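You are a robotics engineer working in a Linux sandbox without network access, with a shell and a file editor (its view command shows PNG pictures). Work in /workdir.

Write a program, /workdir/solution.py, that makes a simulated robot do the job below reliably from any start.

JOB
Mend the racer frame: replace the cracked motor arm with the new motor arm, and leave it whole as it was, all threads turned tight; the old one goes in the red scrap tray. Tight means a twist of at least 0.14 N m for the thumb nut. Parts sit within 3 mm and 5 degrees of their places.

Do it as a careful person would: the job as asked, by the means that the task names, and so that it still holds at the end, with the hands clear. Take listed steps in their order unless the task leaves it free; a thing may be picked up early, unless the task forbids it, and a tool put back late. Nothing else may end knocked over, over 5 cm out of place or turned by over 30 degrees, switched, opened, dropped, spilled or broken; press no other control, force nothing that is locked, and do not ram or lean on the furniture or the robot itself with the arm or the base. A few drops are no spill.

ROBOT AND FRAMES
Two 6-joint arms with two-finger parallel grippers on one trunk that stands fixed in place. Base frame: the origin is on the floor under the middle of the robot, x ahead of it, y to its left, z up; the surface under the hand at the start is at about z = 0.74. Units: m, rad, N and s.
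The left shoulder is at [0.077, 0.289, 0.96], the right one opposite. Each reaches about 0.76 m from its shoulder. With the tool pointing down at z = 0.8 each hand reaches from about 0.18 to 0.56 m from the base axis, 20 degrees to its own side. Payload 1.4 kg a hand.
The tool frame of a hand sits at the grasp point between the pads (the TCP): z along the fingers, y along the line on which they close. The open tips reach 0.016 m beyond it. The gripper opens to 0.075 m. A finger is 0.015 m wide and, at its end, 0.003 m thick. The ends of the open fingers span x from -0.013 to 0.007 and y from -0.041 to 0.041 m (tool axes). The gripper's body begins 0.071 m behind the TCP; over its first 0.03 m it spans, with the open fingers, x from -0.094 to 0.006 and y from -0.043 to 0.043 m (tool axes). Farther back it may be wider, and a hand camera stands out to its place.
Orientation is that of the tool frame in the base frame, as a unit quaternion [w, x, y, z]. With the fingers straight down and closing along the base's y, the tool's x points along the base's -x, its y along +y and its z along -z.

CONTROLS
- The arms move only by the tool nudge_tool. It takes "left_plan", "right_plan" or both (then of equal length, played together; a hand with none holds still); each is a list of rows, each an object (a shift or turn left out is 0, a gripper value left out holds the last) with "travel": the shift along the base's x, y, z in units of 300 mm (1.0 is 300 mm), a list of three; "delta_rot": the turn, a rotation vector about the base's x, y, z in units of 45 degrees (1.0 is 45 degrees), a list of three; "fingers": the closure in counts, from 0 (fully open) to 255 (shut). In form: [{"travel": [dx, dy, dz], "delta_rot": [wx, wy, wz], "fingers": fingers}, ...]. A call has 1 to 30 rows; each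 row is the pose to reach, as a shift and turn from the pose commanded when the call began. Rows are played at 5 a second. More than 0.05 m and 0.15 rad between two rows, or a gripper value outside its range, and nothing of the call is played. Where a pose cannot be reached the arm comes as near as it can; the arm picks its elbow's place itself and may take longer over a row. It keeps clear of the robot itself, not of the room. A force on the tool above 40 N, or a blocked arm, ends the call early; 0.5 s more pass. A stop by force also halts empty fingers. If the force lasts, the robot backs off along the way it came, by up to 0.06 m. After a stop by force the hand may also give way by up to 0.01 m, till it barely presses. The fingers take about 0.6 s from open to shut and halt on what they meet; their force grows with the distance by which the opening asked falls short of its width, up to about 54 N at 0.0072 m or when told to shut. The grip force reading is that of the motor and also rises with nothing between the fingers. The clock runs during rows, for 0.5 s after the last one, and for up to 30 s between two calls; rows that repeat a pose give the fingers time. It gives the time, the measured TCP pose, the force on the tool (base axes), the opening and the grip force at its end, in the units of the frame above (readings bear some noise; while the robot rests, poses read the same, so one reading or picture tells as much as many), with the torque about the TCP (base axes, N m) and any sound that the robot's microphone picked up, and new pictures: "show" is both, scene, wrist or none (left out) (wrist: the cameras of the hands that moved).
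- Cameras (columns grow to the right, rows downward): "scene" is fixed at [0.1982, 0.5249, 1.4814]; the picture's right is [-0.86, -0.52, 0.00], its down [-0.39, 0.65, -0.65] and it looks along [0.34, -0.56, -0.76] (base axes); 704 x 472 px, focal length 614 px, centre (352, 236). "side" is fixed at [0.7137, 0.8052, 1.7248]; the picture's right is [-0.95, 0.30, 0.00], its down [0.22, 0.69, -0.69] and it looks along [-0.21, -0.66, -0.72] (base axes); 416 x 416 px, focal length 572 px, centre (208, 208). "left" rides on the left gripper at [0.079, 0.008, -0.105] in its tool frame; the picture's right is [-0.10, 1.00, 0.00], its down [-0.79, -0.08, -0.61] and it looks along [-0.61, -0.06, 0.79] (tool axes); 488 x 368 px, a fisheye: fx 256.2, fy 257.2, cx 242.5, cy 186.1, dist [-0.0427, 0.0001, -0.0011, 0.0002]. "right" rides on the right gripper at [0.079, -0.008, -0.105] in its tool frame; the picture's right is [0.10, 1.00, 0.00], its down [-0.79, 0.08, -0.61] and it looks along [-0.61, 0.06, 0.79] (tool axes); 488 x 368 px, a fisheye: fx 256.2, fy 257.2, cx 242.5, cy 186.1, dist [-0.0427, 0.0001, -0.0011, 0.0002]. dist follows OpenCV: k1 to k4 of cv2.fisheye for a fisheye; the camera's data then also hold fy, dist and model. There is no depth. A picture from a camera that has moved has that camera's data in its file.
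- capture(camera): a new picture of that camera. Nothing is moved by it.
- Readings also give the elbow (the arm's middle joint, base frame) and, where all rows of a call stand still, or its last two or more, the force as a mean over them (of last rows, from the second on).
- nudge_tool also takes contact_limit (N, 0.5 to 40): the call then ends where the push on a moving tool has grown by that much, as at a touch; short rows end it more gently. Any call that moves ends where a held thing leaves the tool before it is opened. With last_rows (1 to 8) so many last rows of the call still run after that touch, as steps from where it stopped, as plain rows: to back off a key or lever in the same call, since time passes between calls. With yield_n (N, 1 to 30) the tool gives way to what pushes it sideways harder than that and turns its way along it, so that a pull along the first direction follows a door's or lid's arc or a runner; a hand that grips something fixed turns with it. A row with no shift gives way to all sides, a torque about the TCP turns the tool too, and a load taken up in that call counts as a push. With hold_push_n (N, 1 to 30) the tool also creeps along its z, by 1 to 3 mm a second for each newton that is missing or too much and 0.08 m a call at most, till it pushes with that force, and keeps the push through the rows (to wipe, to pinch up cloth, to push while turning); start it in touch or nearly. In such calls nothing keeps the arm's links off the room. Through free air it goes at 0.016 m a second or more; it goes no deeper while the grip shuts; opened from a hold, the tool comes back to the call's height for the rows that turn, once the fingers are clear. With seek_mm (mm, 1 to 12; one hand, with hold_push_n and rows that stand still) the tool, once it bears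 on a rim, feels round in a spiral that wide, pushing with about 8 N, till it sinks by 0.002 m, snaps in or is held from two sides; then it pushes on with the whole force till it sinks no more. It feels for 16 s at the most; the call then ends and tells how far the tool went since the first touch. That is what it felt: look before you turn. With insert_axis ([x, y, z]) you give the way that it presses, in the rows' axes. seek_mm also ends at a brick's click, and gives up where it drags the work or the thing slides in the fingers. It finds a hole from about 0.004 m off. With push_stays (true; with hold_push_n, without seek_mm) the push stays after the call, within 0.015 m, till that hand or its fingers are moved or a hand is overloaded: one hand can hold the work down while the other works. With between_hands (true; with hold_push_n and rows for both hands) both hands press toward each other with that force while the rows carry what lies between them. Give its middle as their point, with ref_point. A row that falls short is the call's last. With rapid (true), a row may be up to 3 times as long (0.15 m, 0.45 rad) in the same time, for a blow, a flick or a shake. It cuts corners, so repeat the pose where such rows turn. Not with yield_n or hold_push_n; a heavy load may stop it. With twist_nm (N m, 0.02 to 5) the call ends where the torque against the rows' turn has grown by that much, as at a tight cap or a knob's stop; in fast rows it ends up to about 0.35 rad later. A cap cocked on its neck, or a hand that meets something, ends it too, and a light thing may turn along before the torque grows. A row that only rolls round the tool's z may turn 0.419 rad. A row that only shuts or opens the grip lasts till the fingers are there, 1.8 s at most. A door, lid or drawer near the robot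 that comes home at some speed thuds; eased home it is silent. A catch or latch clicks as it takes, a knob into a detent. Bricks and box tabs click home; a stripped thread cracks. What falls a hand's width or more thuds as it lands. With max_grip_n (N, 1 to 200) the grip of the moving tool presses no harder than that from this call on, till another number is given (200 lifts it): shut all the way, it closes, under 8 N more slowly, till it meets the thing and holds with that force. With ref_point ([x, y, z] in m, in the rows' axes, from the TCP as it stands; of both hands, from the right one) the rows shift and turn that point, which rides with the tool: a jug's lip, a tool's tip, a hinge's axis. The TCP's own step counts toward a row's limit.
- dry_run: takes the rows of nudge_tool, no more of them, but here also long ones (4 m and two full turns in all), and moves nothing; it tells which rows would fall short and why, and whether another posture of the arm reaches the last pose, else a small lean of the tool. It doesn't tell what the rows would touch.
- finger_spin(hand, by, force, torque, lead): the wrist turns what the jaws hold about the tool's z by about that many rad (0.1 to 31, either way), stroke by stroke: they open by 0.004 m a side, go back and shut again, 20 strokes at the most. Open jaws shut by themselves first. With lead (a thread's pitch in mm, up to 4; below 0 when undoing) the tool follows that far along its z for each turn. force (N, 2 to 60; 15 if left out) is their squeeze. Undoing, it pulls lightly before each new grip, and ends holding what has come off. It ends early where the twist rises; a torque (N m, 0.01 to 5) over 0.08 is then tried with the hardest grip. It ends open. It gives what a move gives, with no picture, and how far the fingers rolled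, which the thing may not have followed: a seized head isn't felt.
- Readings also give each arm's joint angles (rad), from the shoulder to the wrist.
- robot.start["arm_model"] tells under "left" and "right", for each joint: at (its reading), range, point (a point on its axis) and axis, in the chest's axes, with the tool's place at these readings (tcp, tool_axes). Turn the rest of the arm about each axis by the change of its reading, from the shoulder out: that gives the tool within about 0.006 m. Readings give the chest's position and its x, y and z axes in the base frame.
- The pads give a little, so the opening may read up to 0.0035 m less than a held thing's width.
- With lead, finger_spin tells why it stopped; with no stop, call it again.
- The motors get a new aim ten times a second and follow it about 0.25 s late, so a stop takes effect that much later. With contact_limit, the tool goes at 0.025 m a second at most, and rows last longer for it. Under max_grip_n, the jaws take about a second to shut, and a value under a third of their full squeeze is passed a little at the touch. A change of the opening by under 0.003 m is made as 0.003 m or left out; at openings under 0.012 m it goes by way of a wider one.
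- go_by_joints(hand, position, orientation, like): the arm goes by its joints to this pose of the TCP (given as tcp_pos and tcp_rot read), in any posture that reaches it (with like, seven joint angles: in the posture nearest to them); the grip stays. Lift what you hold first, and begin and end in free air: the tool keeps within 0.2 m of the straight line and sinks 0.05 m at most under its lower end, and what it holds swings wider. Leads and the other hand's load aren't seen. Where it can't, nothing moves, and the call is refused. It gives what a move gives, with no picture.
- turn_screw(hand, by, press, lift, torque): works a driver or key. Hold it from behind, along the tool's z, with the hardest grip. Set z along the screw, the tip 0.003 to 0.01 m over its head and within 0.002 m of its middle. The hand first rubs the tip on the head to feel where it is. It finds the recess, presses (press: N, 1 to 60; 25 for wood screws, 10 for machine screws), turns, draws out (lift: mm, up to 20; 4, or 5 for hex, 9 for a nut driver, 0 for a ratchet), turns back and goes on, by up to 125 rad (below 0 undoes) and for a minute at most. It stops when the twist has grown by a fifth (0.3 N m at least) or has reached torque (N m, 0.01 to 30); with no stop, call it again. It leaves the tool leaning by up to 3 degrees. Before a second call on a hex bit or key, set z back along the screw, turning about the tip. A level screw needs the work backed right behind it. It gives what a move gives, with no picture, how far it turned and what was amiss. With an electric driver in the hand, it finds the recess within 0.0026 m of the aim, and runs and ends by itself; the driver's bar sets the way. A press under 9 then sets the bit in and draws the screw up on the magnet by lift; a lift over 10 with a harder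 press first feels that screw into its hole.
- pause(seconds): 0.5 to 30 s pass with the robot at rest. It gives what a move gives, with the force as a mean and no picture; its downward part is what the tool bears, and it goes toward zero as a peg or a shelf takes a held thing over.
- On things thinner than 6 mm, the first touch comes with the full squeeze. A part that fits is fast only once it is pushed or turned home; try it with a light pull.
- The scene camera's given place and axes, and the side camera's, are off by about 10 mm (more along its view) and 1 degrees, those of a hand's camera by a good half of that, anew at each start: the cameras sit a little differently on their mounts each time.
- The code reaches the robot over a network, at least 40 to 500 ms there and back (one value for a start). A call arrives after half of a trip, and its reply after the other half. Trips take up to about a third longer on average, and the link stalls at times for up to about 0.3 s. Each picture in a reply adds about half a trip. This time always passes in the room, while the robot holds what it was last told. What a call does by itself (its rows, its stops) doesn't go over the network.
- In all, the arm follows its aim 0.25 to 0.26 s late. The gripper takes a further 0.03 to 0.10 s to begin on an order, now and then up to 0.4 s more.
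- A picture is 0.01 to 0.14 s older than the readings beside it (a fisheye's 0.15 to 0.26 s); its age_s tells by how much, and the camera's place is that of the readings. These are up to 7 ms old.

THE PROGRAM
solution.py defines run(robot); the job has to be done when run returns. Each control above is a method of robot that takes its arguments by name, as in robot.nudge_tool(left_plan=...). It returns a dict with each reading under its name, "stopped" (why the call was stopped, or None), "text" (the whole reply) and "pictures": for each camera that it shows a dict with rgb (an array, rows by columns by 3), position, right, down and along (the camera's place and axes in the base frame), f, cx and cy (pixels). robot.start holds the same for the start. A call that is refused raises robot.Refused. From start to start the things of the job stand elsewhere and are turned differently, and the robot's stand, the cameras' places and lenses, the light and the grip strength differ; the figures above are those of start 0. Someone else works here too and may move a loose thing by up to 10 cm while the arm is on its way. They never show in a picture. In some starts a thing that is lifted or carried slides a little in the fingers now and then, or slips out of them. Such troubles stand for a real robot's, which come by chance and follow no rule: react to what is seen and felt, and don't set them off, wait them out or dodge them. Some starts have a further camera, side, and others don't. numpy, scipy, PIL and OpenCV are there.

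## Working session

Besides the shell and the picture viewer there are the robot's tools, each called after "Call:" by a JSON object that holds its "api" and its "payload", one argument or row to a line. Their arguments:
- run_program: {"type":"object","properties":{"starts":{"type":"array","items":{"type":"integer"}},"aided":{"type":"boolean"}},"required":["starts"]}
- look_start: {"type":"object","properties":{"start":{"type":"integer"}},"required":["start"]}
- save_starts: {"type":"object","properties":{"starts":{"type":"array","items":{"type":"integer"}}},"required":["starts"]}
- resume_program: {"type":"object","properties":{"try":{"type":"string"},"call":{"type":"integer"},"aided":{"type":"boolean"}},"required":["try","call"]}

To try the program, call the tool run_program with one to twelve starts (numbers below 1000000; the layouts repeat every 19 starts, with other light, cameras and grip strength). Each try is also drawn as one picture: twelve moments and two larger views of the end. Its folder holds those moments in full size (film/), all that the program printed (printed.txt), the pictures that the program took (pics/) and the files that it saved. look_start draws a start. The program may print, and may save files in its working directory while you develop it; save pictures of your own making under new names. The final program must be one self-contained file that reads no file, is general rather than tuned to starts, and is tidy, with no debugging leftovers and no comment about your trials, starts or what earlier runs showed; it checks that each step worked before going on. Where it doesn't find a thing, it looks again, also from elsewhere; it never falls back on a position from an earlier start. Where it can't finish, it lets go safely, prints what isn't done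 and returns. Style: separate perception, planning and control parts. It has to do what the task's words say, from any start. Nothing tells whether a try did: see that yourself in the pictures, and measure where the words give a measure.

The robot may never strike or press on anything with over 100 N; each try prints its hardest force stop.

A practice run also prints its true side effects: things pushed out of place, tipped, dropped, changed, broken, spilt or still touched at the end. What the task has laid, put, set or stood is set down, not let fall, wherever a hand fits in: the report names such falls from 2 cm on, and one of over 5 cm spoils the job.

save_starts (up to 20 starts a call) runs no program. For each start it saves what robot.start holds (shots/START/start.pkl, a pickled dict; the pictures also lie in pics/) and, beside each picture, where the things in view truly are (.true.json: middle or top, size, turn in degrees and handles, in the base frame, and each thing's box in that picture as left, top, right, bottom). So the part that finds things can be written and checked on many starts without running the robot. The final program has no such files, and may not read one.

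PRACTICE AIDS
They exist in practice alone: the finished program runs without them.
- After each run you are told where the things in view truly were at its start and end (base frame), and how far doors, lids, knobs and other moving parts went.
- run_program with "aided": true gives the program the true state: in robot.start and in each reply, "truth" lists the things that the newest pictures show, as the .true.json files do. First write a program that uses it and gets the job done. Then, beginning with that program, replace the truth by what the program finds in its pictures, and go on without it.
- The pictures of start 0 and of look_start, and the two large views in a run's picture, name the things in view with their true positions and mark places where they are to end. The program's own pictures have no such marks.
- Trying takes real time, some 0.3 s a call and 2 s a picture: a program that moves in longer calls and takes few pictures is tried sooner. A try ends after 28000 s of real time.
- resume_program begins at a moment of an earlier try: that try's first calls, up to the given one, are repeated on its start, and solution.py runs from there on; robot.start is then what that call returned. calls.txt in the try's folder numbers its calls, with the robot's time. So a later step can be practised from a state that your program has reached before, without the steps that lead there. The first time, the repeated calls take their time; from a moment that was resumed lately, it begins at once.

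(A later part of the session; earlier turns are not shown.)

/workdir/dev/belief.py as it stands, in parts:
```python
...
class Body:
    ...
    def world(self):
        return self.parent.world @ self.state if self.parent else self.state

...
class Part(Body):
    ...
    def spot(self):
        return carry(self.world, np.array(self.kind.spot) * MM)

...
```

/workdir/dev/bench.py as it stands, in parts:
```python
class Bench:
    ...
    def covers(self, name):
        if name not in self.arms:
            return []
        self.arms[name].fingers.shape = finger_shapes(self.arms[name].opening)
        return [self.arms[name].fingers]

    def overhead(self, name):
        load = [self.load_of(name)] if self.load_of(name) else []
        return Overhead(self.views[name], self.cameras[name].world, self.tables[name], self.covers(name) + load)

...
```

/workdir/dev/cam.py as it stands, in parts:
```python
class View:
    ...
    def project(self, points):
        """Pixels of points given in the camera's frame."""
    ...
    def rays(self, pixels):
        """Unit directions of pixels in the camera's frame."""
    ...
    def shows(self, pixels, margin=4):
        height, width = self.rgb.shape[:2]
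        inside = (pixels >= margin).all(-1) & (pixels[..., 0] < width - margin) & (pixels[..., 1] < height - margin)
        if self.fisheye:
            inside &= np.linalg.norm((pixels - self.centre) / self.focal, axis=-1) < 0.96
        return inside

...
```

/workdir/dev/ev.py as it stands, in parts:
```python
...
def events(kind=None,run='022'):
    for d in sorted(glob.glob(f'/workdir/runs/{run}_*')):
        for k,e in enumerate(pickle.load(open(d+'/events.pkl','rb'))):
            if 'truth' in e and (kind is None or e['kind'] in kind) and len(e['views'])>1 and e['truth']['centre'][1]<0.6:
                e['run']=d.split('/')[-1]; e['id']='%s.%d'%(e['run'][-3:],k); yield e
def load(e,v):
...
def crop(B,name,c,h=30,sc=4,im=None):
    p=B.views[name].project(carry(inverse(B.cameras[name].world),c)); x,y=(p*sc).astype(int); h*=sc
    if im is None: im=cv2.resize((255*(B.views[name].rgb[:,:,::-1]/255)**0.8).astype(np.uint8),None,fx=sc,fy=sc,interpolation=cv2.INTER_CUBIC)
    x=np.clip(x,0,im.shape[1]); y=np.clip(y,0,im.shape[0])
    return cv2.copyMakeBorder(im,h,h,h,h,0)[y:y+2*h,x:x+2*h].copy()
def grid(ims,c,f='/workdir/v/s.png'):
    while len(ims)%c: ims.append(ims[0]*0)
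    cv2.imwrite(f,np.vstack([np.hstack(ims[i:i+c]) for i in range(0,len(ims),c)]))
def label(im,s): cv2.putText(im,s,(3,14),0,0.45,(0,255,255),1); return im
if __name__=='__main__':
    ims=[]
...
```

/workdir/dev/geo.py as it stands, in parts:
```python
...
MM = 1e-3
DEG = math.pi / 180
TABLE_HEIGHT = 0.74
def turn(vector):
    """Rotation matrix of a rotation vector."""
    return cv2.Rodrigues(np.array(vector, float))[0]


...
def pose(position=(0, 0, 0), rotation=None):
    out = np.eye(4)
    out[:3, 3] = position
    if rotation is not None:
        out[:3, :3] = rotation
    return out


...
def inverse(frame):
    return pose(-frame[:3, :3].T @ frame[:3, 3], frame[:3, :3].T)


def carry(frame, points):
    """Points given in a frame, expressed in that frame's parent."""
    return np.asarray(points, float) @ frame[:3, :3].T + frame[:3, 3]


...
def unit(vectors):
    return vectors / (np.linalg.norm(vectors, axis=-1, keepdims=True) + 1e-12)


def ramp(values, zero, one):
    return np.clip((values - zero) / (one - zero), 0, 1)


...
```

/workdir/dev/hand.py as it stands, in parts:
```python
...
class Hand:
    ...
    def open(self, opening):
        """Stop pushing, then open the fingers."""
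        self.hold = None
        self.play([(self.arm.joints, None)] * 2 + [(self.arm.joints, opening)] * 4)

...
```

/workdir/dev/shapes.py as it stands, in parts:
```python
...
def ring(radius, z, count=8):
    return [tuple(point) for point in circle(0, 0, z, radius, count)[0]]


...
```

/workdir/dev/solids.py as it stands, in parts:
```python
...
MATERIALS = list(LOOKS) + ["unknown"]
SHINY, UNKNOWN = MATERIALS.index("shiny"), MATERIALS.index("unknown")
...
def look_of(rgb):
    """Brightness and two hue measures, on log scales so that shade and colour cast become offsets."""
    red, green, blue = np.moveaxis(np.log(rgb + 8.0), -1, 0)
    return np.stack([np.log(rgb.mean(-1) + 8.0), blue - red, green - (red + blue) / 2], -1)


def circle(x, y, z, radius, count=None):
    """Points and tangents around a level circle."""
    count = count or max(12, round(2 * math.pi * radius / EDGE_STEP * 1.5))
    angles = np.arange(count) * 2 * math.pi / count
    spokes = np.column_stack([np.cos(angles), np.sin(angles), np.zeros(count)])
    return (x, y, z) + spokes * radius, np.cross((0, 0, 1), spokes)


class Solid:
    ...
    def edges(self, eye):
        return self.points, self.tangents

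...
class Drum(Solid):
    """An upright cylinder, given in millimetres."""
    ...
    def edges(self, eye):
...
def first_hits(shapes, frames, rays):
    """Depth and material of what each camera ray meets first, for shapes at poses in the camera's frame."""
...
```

View /workdir/v/s.png

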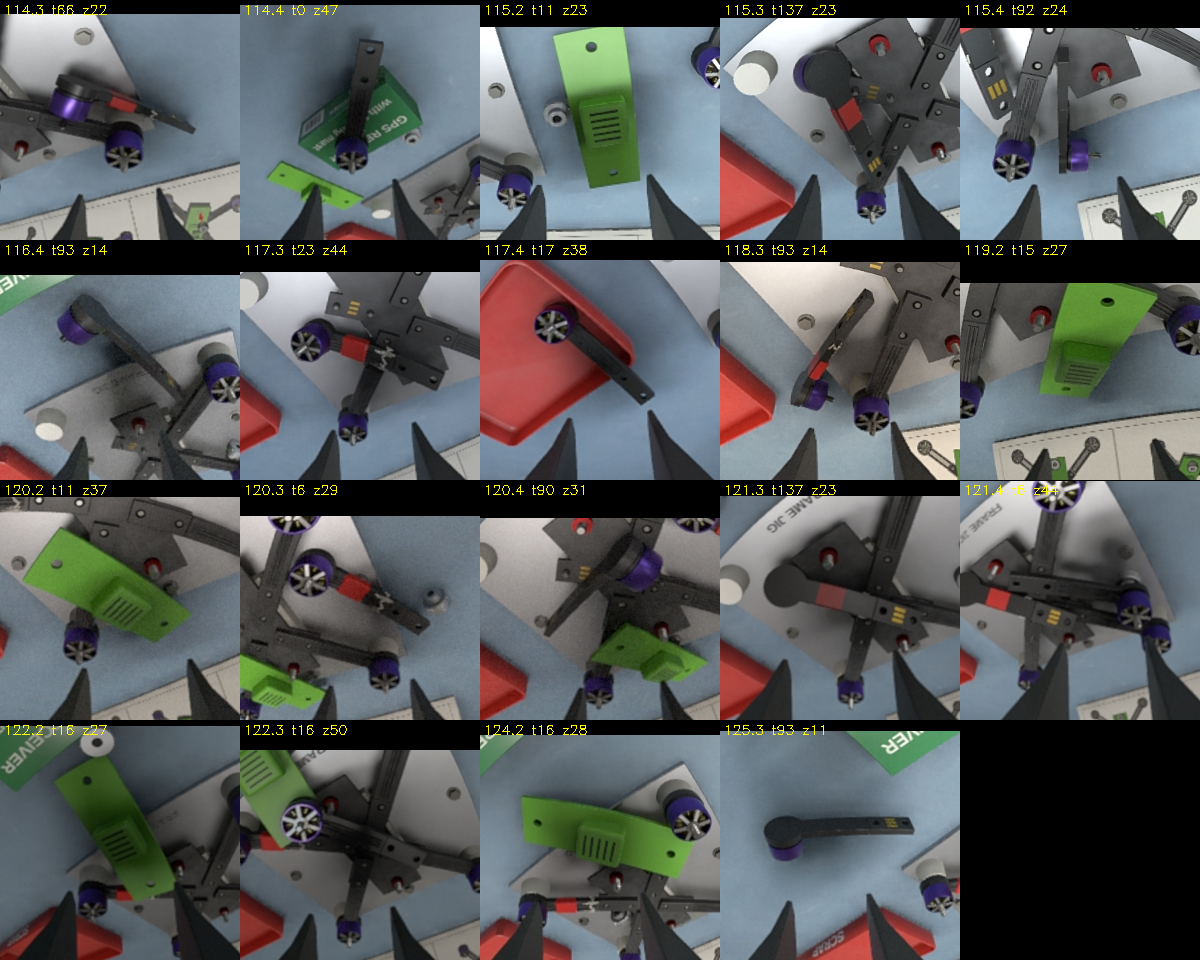

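```bash
cd /workdir/dev; mkdir -p old8; cp geo.py cam.py kin.py solids.py shapes.py belief.py fit.py find.py arm.py bench.py plan.py hand.py skills.py job.py dbg.py dv.py old8/; cat > t64.py <<'E'
exec(open('/workdir/dev/ev.py').read().split("if __name__")[0])
ims=[]
for e in events(['thumb nut']):
  if e['id'] in ('118.0','119.0','115.0','121.0','120.1','125.0'):
   for v in (1,2):
    if v>=len(e['views']): continue
    rep,B,name,part,t,c=load(e,v); d=np.linalg.norm(c-B.cameras[name].world[:3,3]); ims.append(label(crop(B,name,c,25,6),'%s t%d d%.0f'%(e['id'],t.get('tilt',0),d/MM)))
grid(ims,4)
E
python3 t64.py
```

```text
(no output)
```

View /workdir/v/s.png

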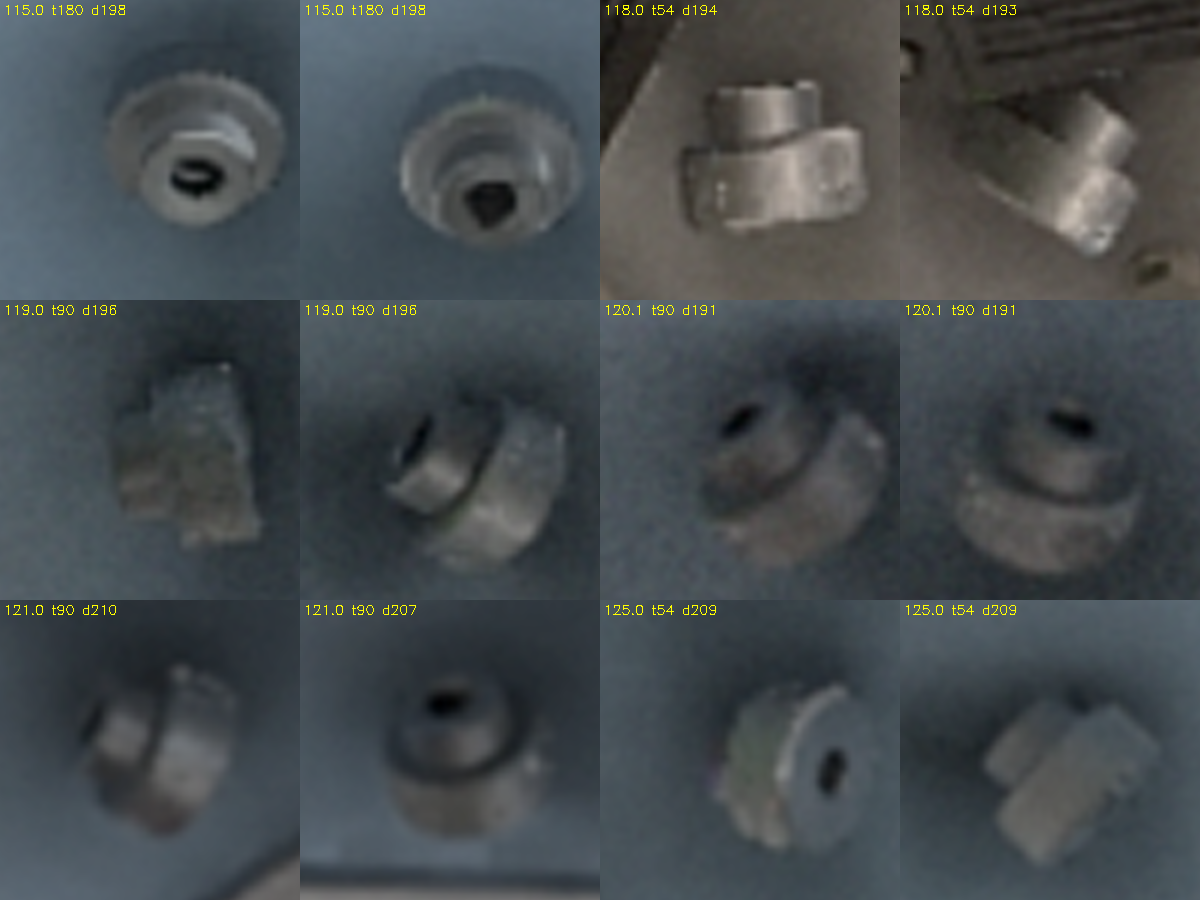

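```bash
cd /workdir/dev; cat > t65.py <<'E'
exec(open('/workdir/dev/ev.py').read().split("if __name__")[0])
def strange(B,name):
    view=B.views[name]; back=inverse(B.cameras[name].world); things=B.things+B.covers(name); O=B.overhead(name)
    size=view.rgb.shape[1::-1]
    coarse=np.stack(np.meshgrid(*(np.arange(1,s,2) for s in size)),-1)
    mat=first_hits([c.shape for c in things],[back@c.world for c in things],view.rays(coarse.reshape(-1,2)))[1].reshape(coarse.shape[:2]).astype(np.uint8)
    mat=cv2.resize(mat,size,interpolation=cv2.INTER_NEAREST)
    look=look_of(cv2.GaussianBlur(view.rgb,(0,0),1.0)).astype(np.float32); shade=look[...,0]
    k=lambda n: cv2.getStructuringElement(cv2.MORPH_ELLIPSE,(n,n))
    known=lambda *ms: cv2.dilate(np.isin(mat,[MATERIALS.index(m) for m in ms]).astype(np.float32),k(7))
    dark=ramp(cv2.morphologyEx(shade,cv2.MORPH_BLACKHAT,k(45)),0.25,0.55)*ramp(np.abs(look[...,2]),0.25,0.13)
    sc=look/np.float32([0.3,0.15,0.15])
    sc=sc-cv2.GaussianBlur(sc,(0,0),4)
    g=np.linalg.norm(sc,axis=-1)
    plain=(cv2.dilate(mat,k(9))==cv2.erode(mat,k(9)))&~np.isin(mat,[UNKNOWN,SHINY])
    base=np.median(g[plain&(mat==0)&view.shows(np.stack(np.meshgrid(*map(np.arange,size)),-1))])
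    busy=ramp(g,2*base,2*base+0.25)*plain
    return dict(dark=dark*(1-known('dark','unknown')*0.55),purple=O.kinds['purple']*(1-known('purple')),busy=busy,base=base)
if __name__=='__main__':
  ims=[]
  for e in events():
    if e['id'] in sys.argv[2:]:
        rep,B,name,part,t,c=load(e,int(sys.argv[1])); t0=time.time(); S=strange(B,name); print(e['id'],time.time()-t0,S['base'])
        im=(255*(B.views[name].rgb[:,:,::-1]/255)**0.8).astype(np.uint8); p=B.views[name].project(carry(inverse(B.cameras[name].world),c)).astype(int)
        m=(np.dstack([S['purple'],S['busy'],S['dark']*0.7])*255).astype(np.uint8).copy(); cv2.circle(m,tuple(map(int,p)),22,(255,255,255),1)
        ims+=[label(im.copy(),e['id'])[:290,44:444],m[:290,44:444]]
  grid(ims,4)
E
python3 t65.py 0 119.0 121.1 120.0 122.1 124.1 116.0 121.3 115.4
```

```text
115.4 0.09711289405822754 0.051976964
116.0 0.09887337684631348 0.06871733
119.0 0.10293793678283691 0.049861718
120.0 0.0960695743560791 0.06792454
121.1 0.10372757911682129 0.06352137
121.3 0.09891939163208008 0.04610071
122.1 0.10743165016174316 0.041349445
124.1 0.10588264465332031 0.05198317
```

View /workdir/v/s.png

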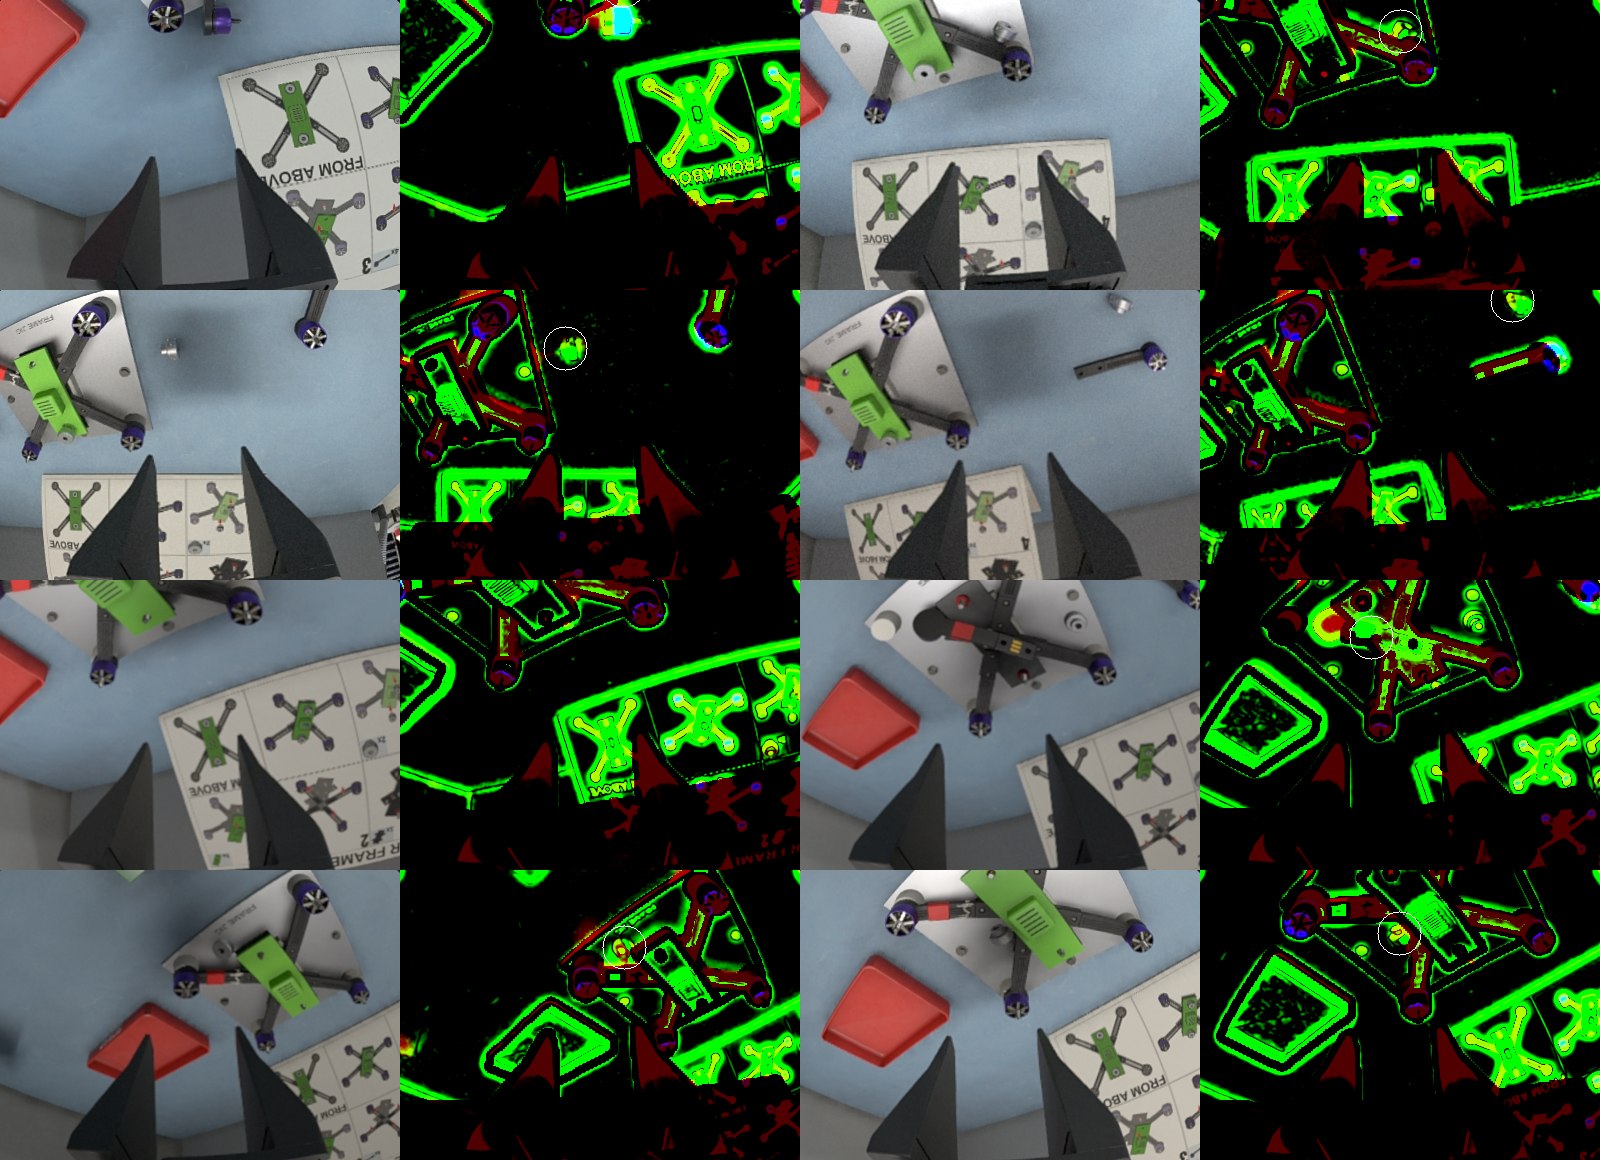

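```bash
cd /workdir/dev; cat > st.py <<'E'
from types import SimpleNamespace
def disc(size): return cv2.getStructuringElement(cv2.MORPH_ELLIPSE,(size,size))
class Glimpse(Overhead):
    def __init__(self, view, camera, table, things, covers):
        super().__init__(view, camera, table, covers)
        self.camera=camera
        self.others=[SimpleNamespace(shape=b.shape,world=b.world) for b in things+covers]
        size=view.rgb.shape[1::-1]
        coarse=np.stack(np.meshgrid(*(np.arange(1,s,2) for s in size)),-1)
        mat=first_hits([c.shape for c in self.others],[self.back@c.world for c in self.others],view.rays(coarse.reshape(-1,2)))[1].reshape(coarse.shape[:2]).astype(np.uint8)
        mat=cv2.resize(mat,size,interpolation=cv2.INTER_NEAREST)
        look=look_of(cv2.GaussianBlur(view.rgb,(0,0),1.0)).astype(np.float32)
        known=lambda *ms,n=7: cv2.dilate(np.isin(mat,[MATERIALS.index(m) for m in ms]).astype(np.float32),disc(n))
        dark=ramp(cv2.morphologyEx(look[...,0],cv2.MORPH_BLACKHAT,disc(45)),0.25,0.55)*ramp(np.abs(look[...,2]),0.25,0.13)
        g=np.linalg.norm(cv2.morphologyEx(look,cv2.MORPH_GRADIENT,disc(3))/np.float32([0.3,0.15,0.15]),axis=-1)
        plain=(cv2.dilate(mat,disc(9))==cv2.erode(mat,disc(9)))&~np.isin(mat,[UNKNOWN,SHINY])
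        base=np.median(g[plain&(mat==0)])
        busy=cv2.morphologyEx(ramp(g,1.6*base,1.6*base+0.2)*plain,cv2.MORPH_CLOSE,disc(5))*ramp(np.abs(look[...,2]),0.35,0.2)
        k=self.kinds
        k['busy']=np.where(plain&(mat!=MATERIALS.index('dark')),busy,0.3).astype(np.float32); k['calm']=1-busy*(mat!=MATERIALS.index('dark'))
        k['dark']=dark*(1-0.5*known('dark','unknown',n=3)); k['purple']=k['purple']*(1-known('purple',n=13)); k['light']=1-dark*(1-known('dark','unknown'))
        k['red']=k['red']*(1-0.5*known('red'))
    def rate(self,kind,points):
        pixels=self.view.project(carry(self.back,points)).astype(np.float32)
        seen=self.view.shows(pixels)*cv2.remap(self.clear,pixels,None,cv2.INTER_LINEAR)
        return seen*cv2.remap(self.kinds[kind],pixels,None,cv2.INTER_LINEAR)+(1-seen)*0.3
def glimpse(B,name): return Glimpse(B.views[name],B.cameras[name].world,B.tables[name],B.things,B.covers(name))
def ball(r): return np.array([p for p in itertools.product((-1,0,1),repeat=3) if sum(map(abs,p))==1])*r
def anchor(G,marks,spot,half=0.045):
    xs=np.arange(-half,half,0.002); zs=np.arange(0.008,0.062,0.003)
    P=np.stack(np.meshgrid(xs+spot[0],xs+spot[1],zs+TABLE_HEIGHT),-1).reshape(-1,3)
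    S=np.ones(len(P))
    for kind,pts in marks.items():
        Q=(P[:,None]+np.array(pts)*MM); 
        r=np.array([np.concatenate([g.rate(kind,Q[i:i+30000]).mean(1) for i in range(0,len(Q),30000)]) for g in G])
        S*=np.exp(np.log(r+0.1).mean(0))-0.1
    S=S*(1-1.5*(P[:,2]-TABLE_HEIGHT))
    top=S>0.93*S.max(); top&=np.linalg.norm(P-P[S.argmax()],axis=1)<0.015
    return S.max(),P[top].mean(0)
NUT_BLOB={'busy':[*ball(8),*ball(4),*ring(6,0,4)],'calm':ring(22,0,12)}
LYING=[Drum(0,0,6.4,(0,6.5),'shiny'),Drum(0,0,10.7,(6.5,16),'shiny'),Drum(0,0,2.9,(-0.15,16.15),'black')]
E
cat > t66.py <<'E'
exec(open('/workdir/dev/ev.py').read().split("if __name__")[0]); exec(open('/workdir/dev/st.py').read())
ims=[]; rng=np.random.default_rng(0)
for e in events(['thumb nut']):
    G=[]
    for v in range(1,len(e['views'])):
        rep,B,name,part,t,c=load(e,v); G.append(glimpse(B,name))
    t0=time.time(); s,a=anchor(G,NUT_BLOB,c+rng.normal(0,0.01,3)); print(e['id'],len(G),'%.2f'%s,(a-c)/MM,'z%.0f'%(c[2]/MM-740),'%.1fs'%(time.time()-t0))
    g=G[-1]; m=cv2.resize((np.dstack([g.kinds['busy']]*3)*255).astype(np.uint8),None,fx=2,fy=2)
    p=g.view.project(carry(g.back,a)); cv2.circle(m,tuple(int(x*2) for x in p),4,(0,0,255),-1)
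    ims.append(label(crop(B,name,c,50,2,m),e['id']))
grid(ims,6)
E
python3 t66.py
```

```text
114.0 2 0.79 [-5.1 -1.5  4.3] z8 0.3s
114.1 2 0.77 [ 41.6 -15.7  -7.3] z16 0.2s
115.0 2 0.71 [-5.7  1.4  7.6] z8 0.2s
115.1 2 0.67 [-7.6 -2.3  6.9] z8 0.2s
116.0 2 0.88 [-2.4  1.3 -6.5] z17 0.3s
116.1 2 0.73 [-2.2  0.5  3.8] z8 0.2s
117.0 2 0.71 [-7.3 -0.2  7.5] z8 0.3s
117.1 2 0.80 [1.9 2.2 4.1] z8 0.2s
118.0 2 0.71 [-14.5   4.7  19.6] z16 0.3s
118.1 2 0.78 [-6.2 -5.1  3.3] z8 0.2s
119.0 2 0.80 [ 21.9 -47.1  -1.5] z11 0.3s
119.1 2 0.81 [ 45.4 -31.1   1.1] z8 0.2s
120.0 2 0.80 [-0.5  7.5  5.6] z11 0.2s
120.1 2 0.63 [-2.7  1.1  6.2] z11 0.3s
121.0 2 0.71 [-8.6  6.9 13.1] z11 0.2s
121.1 2 0.71 [ 1.6  2.6 -3.2] z14 0.2s
122.0 2 0.63 [ 6.2 -0.7  5.7] z8 0.2s
122.1 2 0.60 [  6.3 -12.3   1.6] z16 0.2s
123.0 2 0.61 [-6.8 -0.9  6.8] z10 0.2s
124.0 2 0.79 [-15.3   1.2  17.7] z10 0.2s
124.1 2 0.86 [-0.5 -5.7 -0.8] z17 0.2s
125.0 2 0.56 [-13.    1.5   8. ] z10 0.2s
125.1 2 0.72 [32.  32.9 -9.3] z18 0.2s
```

View /workdir/v/s.png

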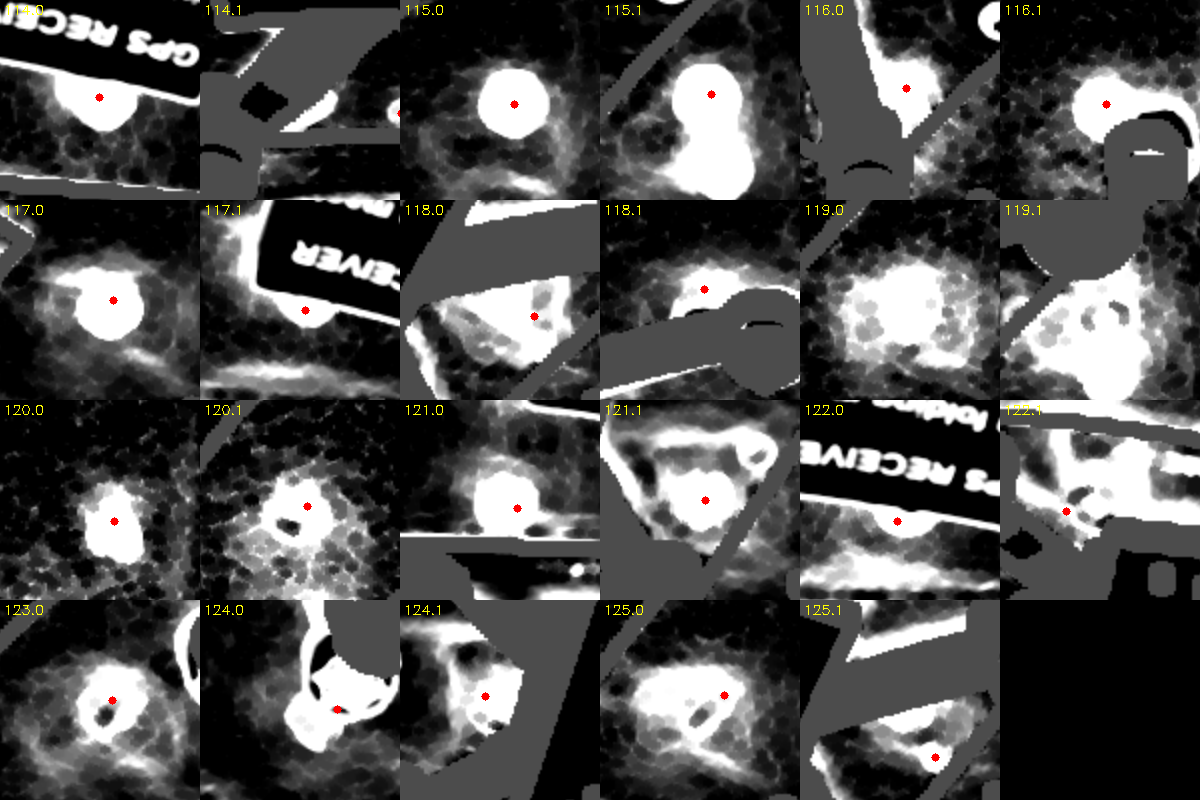

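```bash
cd /workdir/dev; cat > st.py <<'E'
from types import SimpleNamespace
def disc(size): return cv2.getStructuringElement(cv2.MORPH_ELLIPSE,(size,size))
P_=dict(sig=1.0,eps=2.0,blur=1.0,hue=0.5,wide=3.0)
class Glimpse(Overhead):
    def __init__(self, view, camera, table, things, covers):
        super().__init__(view, camera, table, covers)
        self.camera=camera
        self.others=[SimpleNamespace(shape=b.shape,world=b.world) for b in things+covers]
        size=view.rgb.shape[1::-1]
        coarse=np.stack(np.meshgrid(*(np.arange(1,s,2) for s in size)),-1)
        mat=first_hits([c.shape for c in self.others],[self.back@c.world for c in self.others],view.rays(coarse.reshape(-1,2)))[1].reshape(coarse.shape[:2]).astype(np.uint8)
        self.mat=mat=cv2.resize(mat,size,interpolation=cv2.INTER_NEAREST)
        self.prepare()
    def prepare(self):
        view,mat=self.view,self.mat
        look=look_of(view.rgb).astype(np.float32)*np.float32([1,P_['hue'],P_['hue']])
        fine=cv2.GaussianBlur(look,(0,0),P_['sig'])-cv2.GaussianBlur(look,(0,0),P_['wide'])*P_.get('k',0.7)
        g=cv2.Sobel(fine,-1,1,0)+1j*cv2.Sobel(fine,-1,0,1)
        Z=(g**2).sum(-1); E=(np.abs(g)**2).sum(-1)
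        plain=(cv2.dilate(mat,disc(7))==cv2.erode(mat,disc(7)))&~np.isin(mat,[UNKNOWN,SHINY])
        base=np.median(E[plain&(mat==0)])
        Z=Z/(E+P_['eps']**2*base+P_.get('fl',0.03)**2)*plain
        self.grain=cv2.GaussianBlur(np.dstack([Z.real,Z.imag]).astype(np.float32),(0,0),P_['blur'])
    def likeness(self,shape,frame,shifts):
        frame=self.back@frame; eye=inverse(frame)[:3,3]
        points,tangents=map(np.vstack,zip(*(s.edges(eye) for s in shape)))
        seen=carry(frame,points); keep=first_hits([shape],[frame],unit(seen))[0]>np.linalg.norm(seen,axis=1)-0.7*MM
        seen=seen[keep]; pixels=self.view.project(seen); along=self.view.project(seen+1e-4*tangents[keep]@frame[:3,:3].T)-pixels
        w=np.linalg.norm(along,axis=1); w=w/w.max(); n=-(unit(along)@(1,1j))**2*w
        mid=frame[:3,3]; moves=self.view.project(mid+shifts@self.back[:3,:3].T)-self.view.project(mid)
        return np.einsum('etc,ec->t',cv2.remap(self.grain,(pixels[:,None]+moves).astype(np.float32),None,cv2.INTER_LINEAR),np.column_stack([n.real,n.imag]).astype(np.float32))/np.sqrt(w.sum()*100)
def glimpse(B,name): return Glimpse(B.views[name],B.cameras[name].world,B.tables[name],B.things,B.covers(name))
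LYING=[Drum(0,0,6.4,(0,6.5),'shiny'),Drum(0,0,10.6,(6.5,16),'shiny'),Drum(0,0,2.9,(16,16.1),'black'),Drum(0,0,2.9,(-0.1,0),'black')]
def nut_postures():
    for tilt,h in ((0,8),(54,10),(90,10.5),(180,8)):
        for yaw in np.arange(0,360,15) if tilt%180 else [0]:
            yield tilt,yaw,h,pose((0,0,h*MM),turn((0,0,yaw*DEG))@turn((tilt*DEG,0,0)))@pose((0,0,-8*MM))
def find_nut(G,spot,half=0.03):
    xs=np.arange(-half,half,0.0015); out=[]
    shifts=np.stack(np.meshgrid(xs,xs,[0,0.003,0.006]),-1).reshape(-1,3)
    for tilt,yaw,h,f in nut_postures():
        f=pose((spot[0],spot[1],TABLE_HEIGHT))@f
        S=np.mean([g.likeness(LYING,f,shifts) for g in G],0); k=S.argmax(); out.append((S[k],tilt,yaw,pose(shifts[k])@f))
    return sorted(out,key=lambda o:-o[0])
def overlay(g,shape,frame,sc):
    im=cv2.resize((255*(g.view.rgb[:,:,::-1]/255)**0.7).astype(np.uint8),None,fx=sc,fy=sc,interpolation=cv2.INTER_CUBIC)
    frame=g.back@frame; points=np.vstack([s.edges(inverse(frame)[:3,3])[0] for s in shape]); seen=carry(frame,points)
    keep=first_hits([shape],[frame],unit(seen))[0]>np.linalg.norm(seen,axis=1)-0.7*MM
    for p in g.view.project(seen[keep]):
        x,y=np.round((p+.5)*sc-.5).astype(int); im[max(y,0):y+1,max(x,0):x+1]=(0,255,255)
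    return im
E
cat > t66.py <<'E'
exec(open('/workdir/dev/ev.py').read().split("if __name__")[0]); exec(open('/workdir/dev/st.py').read())
ims=[]; rng=np.random.default_rng(0)
for e in events(['thumb nut']):
    G=[]
    for v in range(1,len(e['views'])):
        rep,B,name,part,t,c=load(e,v); G.append(glimpse(B,name))
    t0=time.time(); out=find_nut(G,c+rng.uniform(-0.015,0.015,3)); s,tilt,yaw,f=out[0]; a=carry(f,(0,0,8*MM))
    other=[o for o in out if o[3][:3,2]@f[:3,2]<0.8][0]
    print(e['id'],len(G),'%.2f'%s,'next %.2f t%d'%other[:2],'tilt %d/%d'%(tilt,t.get('tilt',0)),(a-c)/MM,'z%.0f'%(c[2]/MM-740),'%.1fs'%(time.time()-t0))
    g=G[-1]; ims.append(label(crop(B,name,c,33,3,overlay(g,LYING,f,3)),e['id']))
grid(ims,6)
E
python3 t66.py
```

```text
114.0 2 0.49 next 0.47 t0 tilt 180/180 [-1.9  2.1  0. ] z8 1.1s
114.1 2 0.27 next 0.21 t90 tilt 54/59 [ 2.  -4.1 -6. ] z16 1.2s
115.0 2 0.61 next 0.48 t0 tilt 180/180 [-1.3  5.4  0. ] z8 1.1s
115.1 2 0.60 next 0.52 t0 tilt 180/180 [-1.9  2.   0. ] z8 1.1s
116.0 2 0.41 next 0.33 t90 tilt 90/90 [ 0.2  2.5 -0.5] z17 1.1s
116.1 2 0.60 next 0.40 t0 tilt 180/180 [0.8 4.9 0. ] z8 1.1s
117.0 2 0.66 next 0.49 t0 tilt 180/180 [-0.   5.2  0. ] z8 1.1s
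117.1 2 0.44 next 0.33 t180 tilt 54/180 [-14.3  29.1   8. ] z8 1.1s
118.0 2 0.38 next 0.28 t90 tilt 54/54 [0.5 2.5 0. ] z16 1.1s
118.1 2 0.44 next 0.43 t54 tilt 0/0 [0.9 4.1 0. ] z8 1.2s
119.0 2 0.42 next 0.30 t90 tilt 90/90 [ 2.7  2.7 -0.5] z11 1.1s
119.1 2 0.61 next 0.49 t54 tilt 0/0 [0.6 2.3 0. ] z8 1.1s
120.0 2 0.31 next 0.23 t90 tilt 90/90 [1.1 8.7 5.5] z11 1.1s
120.1 2 0.43 next 0.28 t54 tilt 90/90 [ 3.2  2.1 -0.5] z11 1.0s
121.0 2 0.50 next 0.37 t54 tilt 90/90 [-1.7  1.1 -0.5] z11 1.1s
121.1 2 0.53 next 0.36 t54 tilt 180/180 [1.2 0.8 0. ] z14 1.2s
122.0 2 0.38 next 0.29 t90 tilt 54/0 [-11.  28.   8.] z8 1.1s
122.1 2 0.46 next 0.40 t0 tilt 180/29 [-1.8 -2.2 -2. ] z16 1.2s
123.0 2 0.46 next 0.30 t54 tilt 54/54 [1.1 4.5 0. ] z10 1.1s
124.0 2 0.30 next 0.27 t54 tilt 54/59 [-1.6  6.9  3. ] z10 1.1s
124.1 2 0.44 next 0.34 t54 tilt 90/90 [ 1.6 -3.  -3.5] z17 1.2s
125.0 2 0.42 next 0.29 t54 tilt 54/54 [2.4 3.  0. ] z10 1.2s
125.1 2 0.27 next 0.21 t54 tilt 54/103 [-13.5  -6.2  -2. ] z18 1.1s
```

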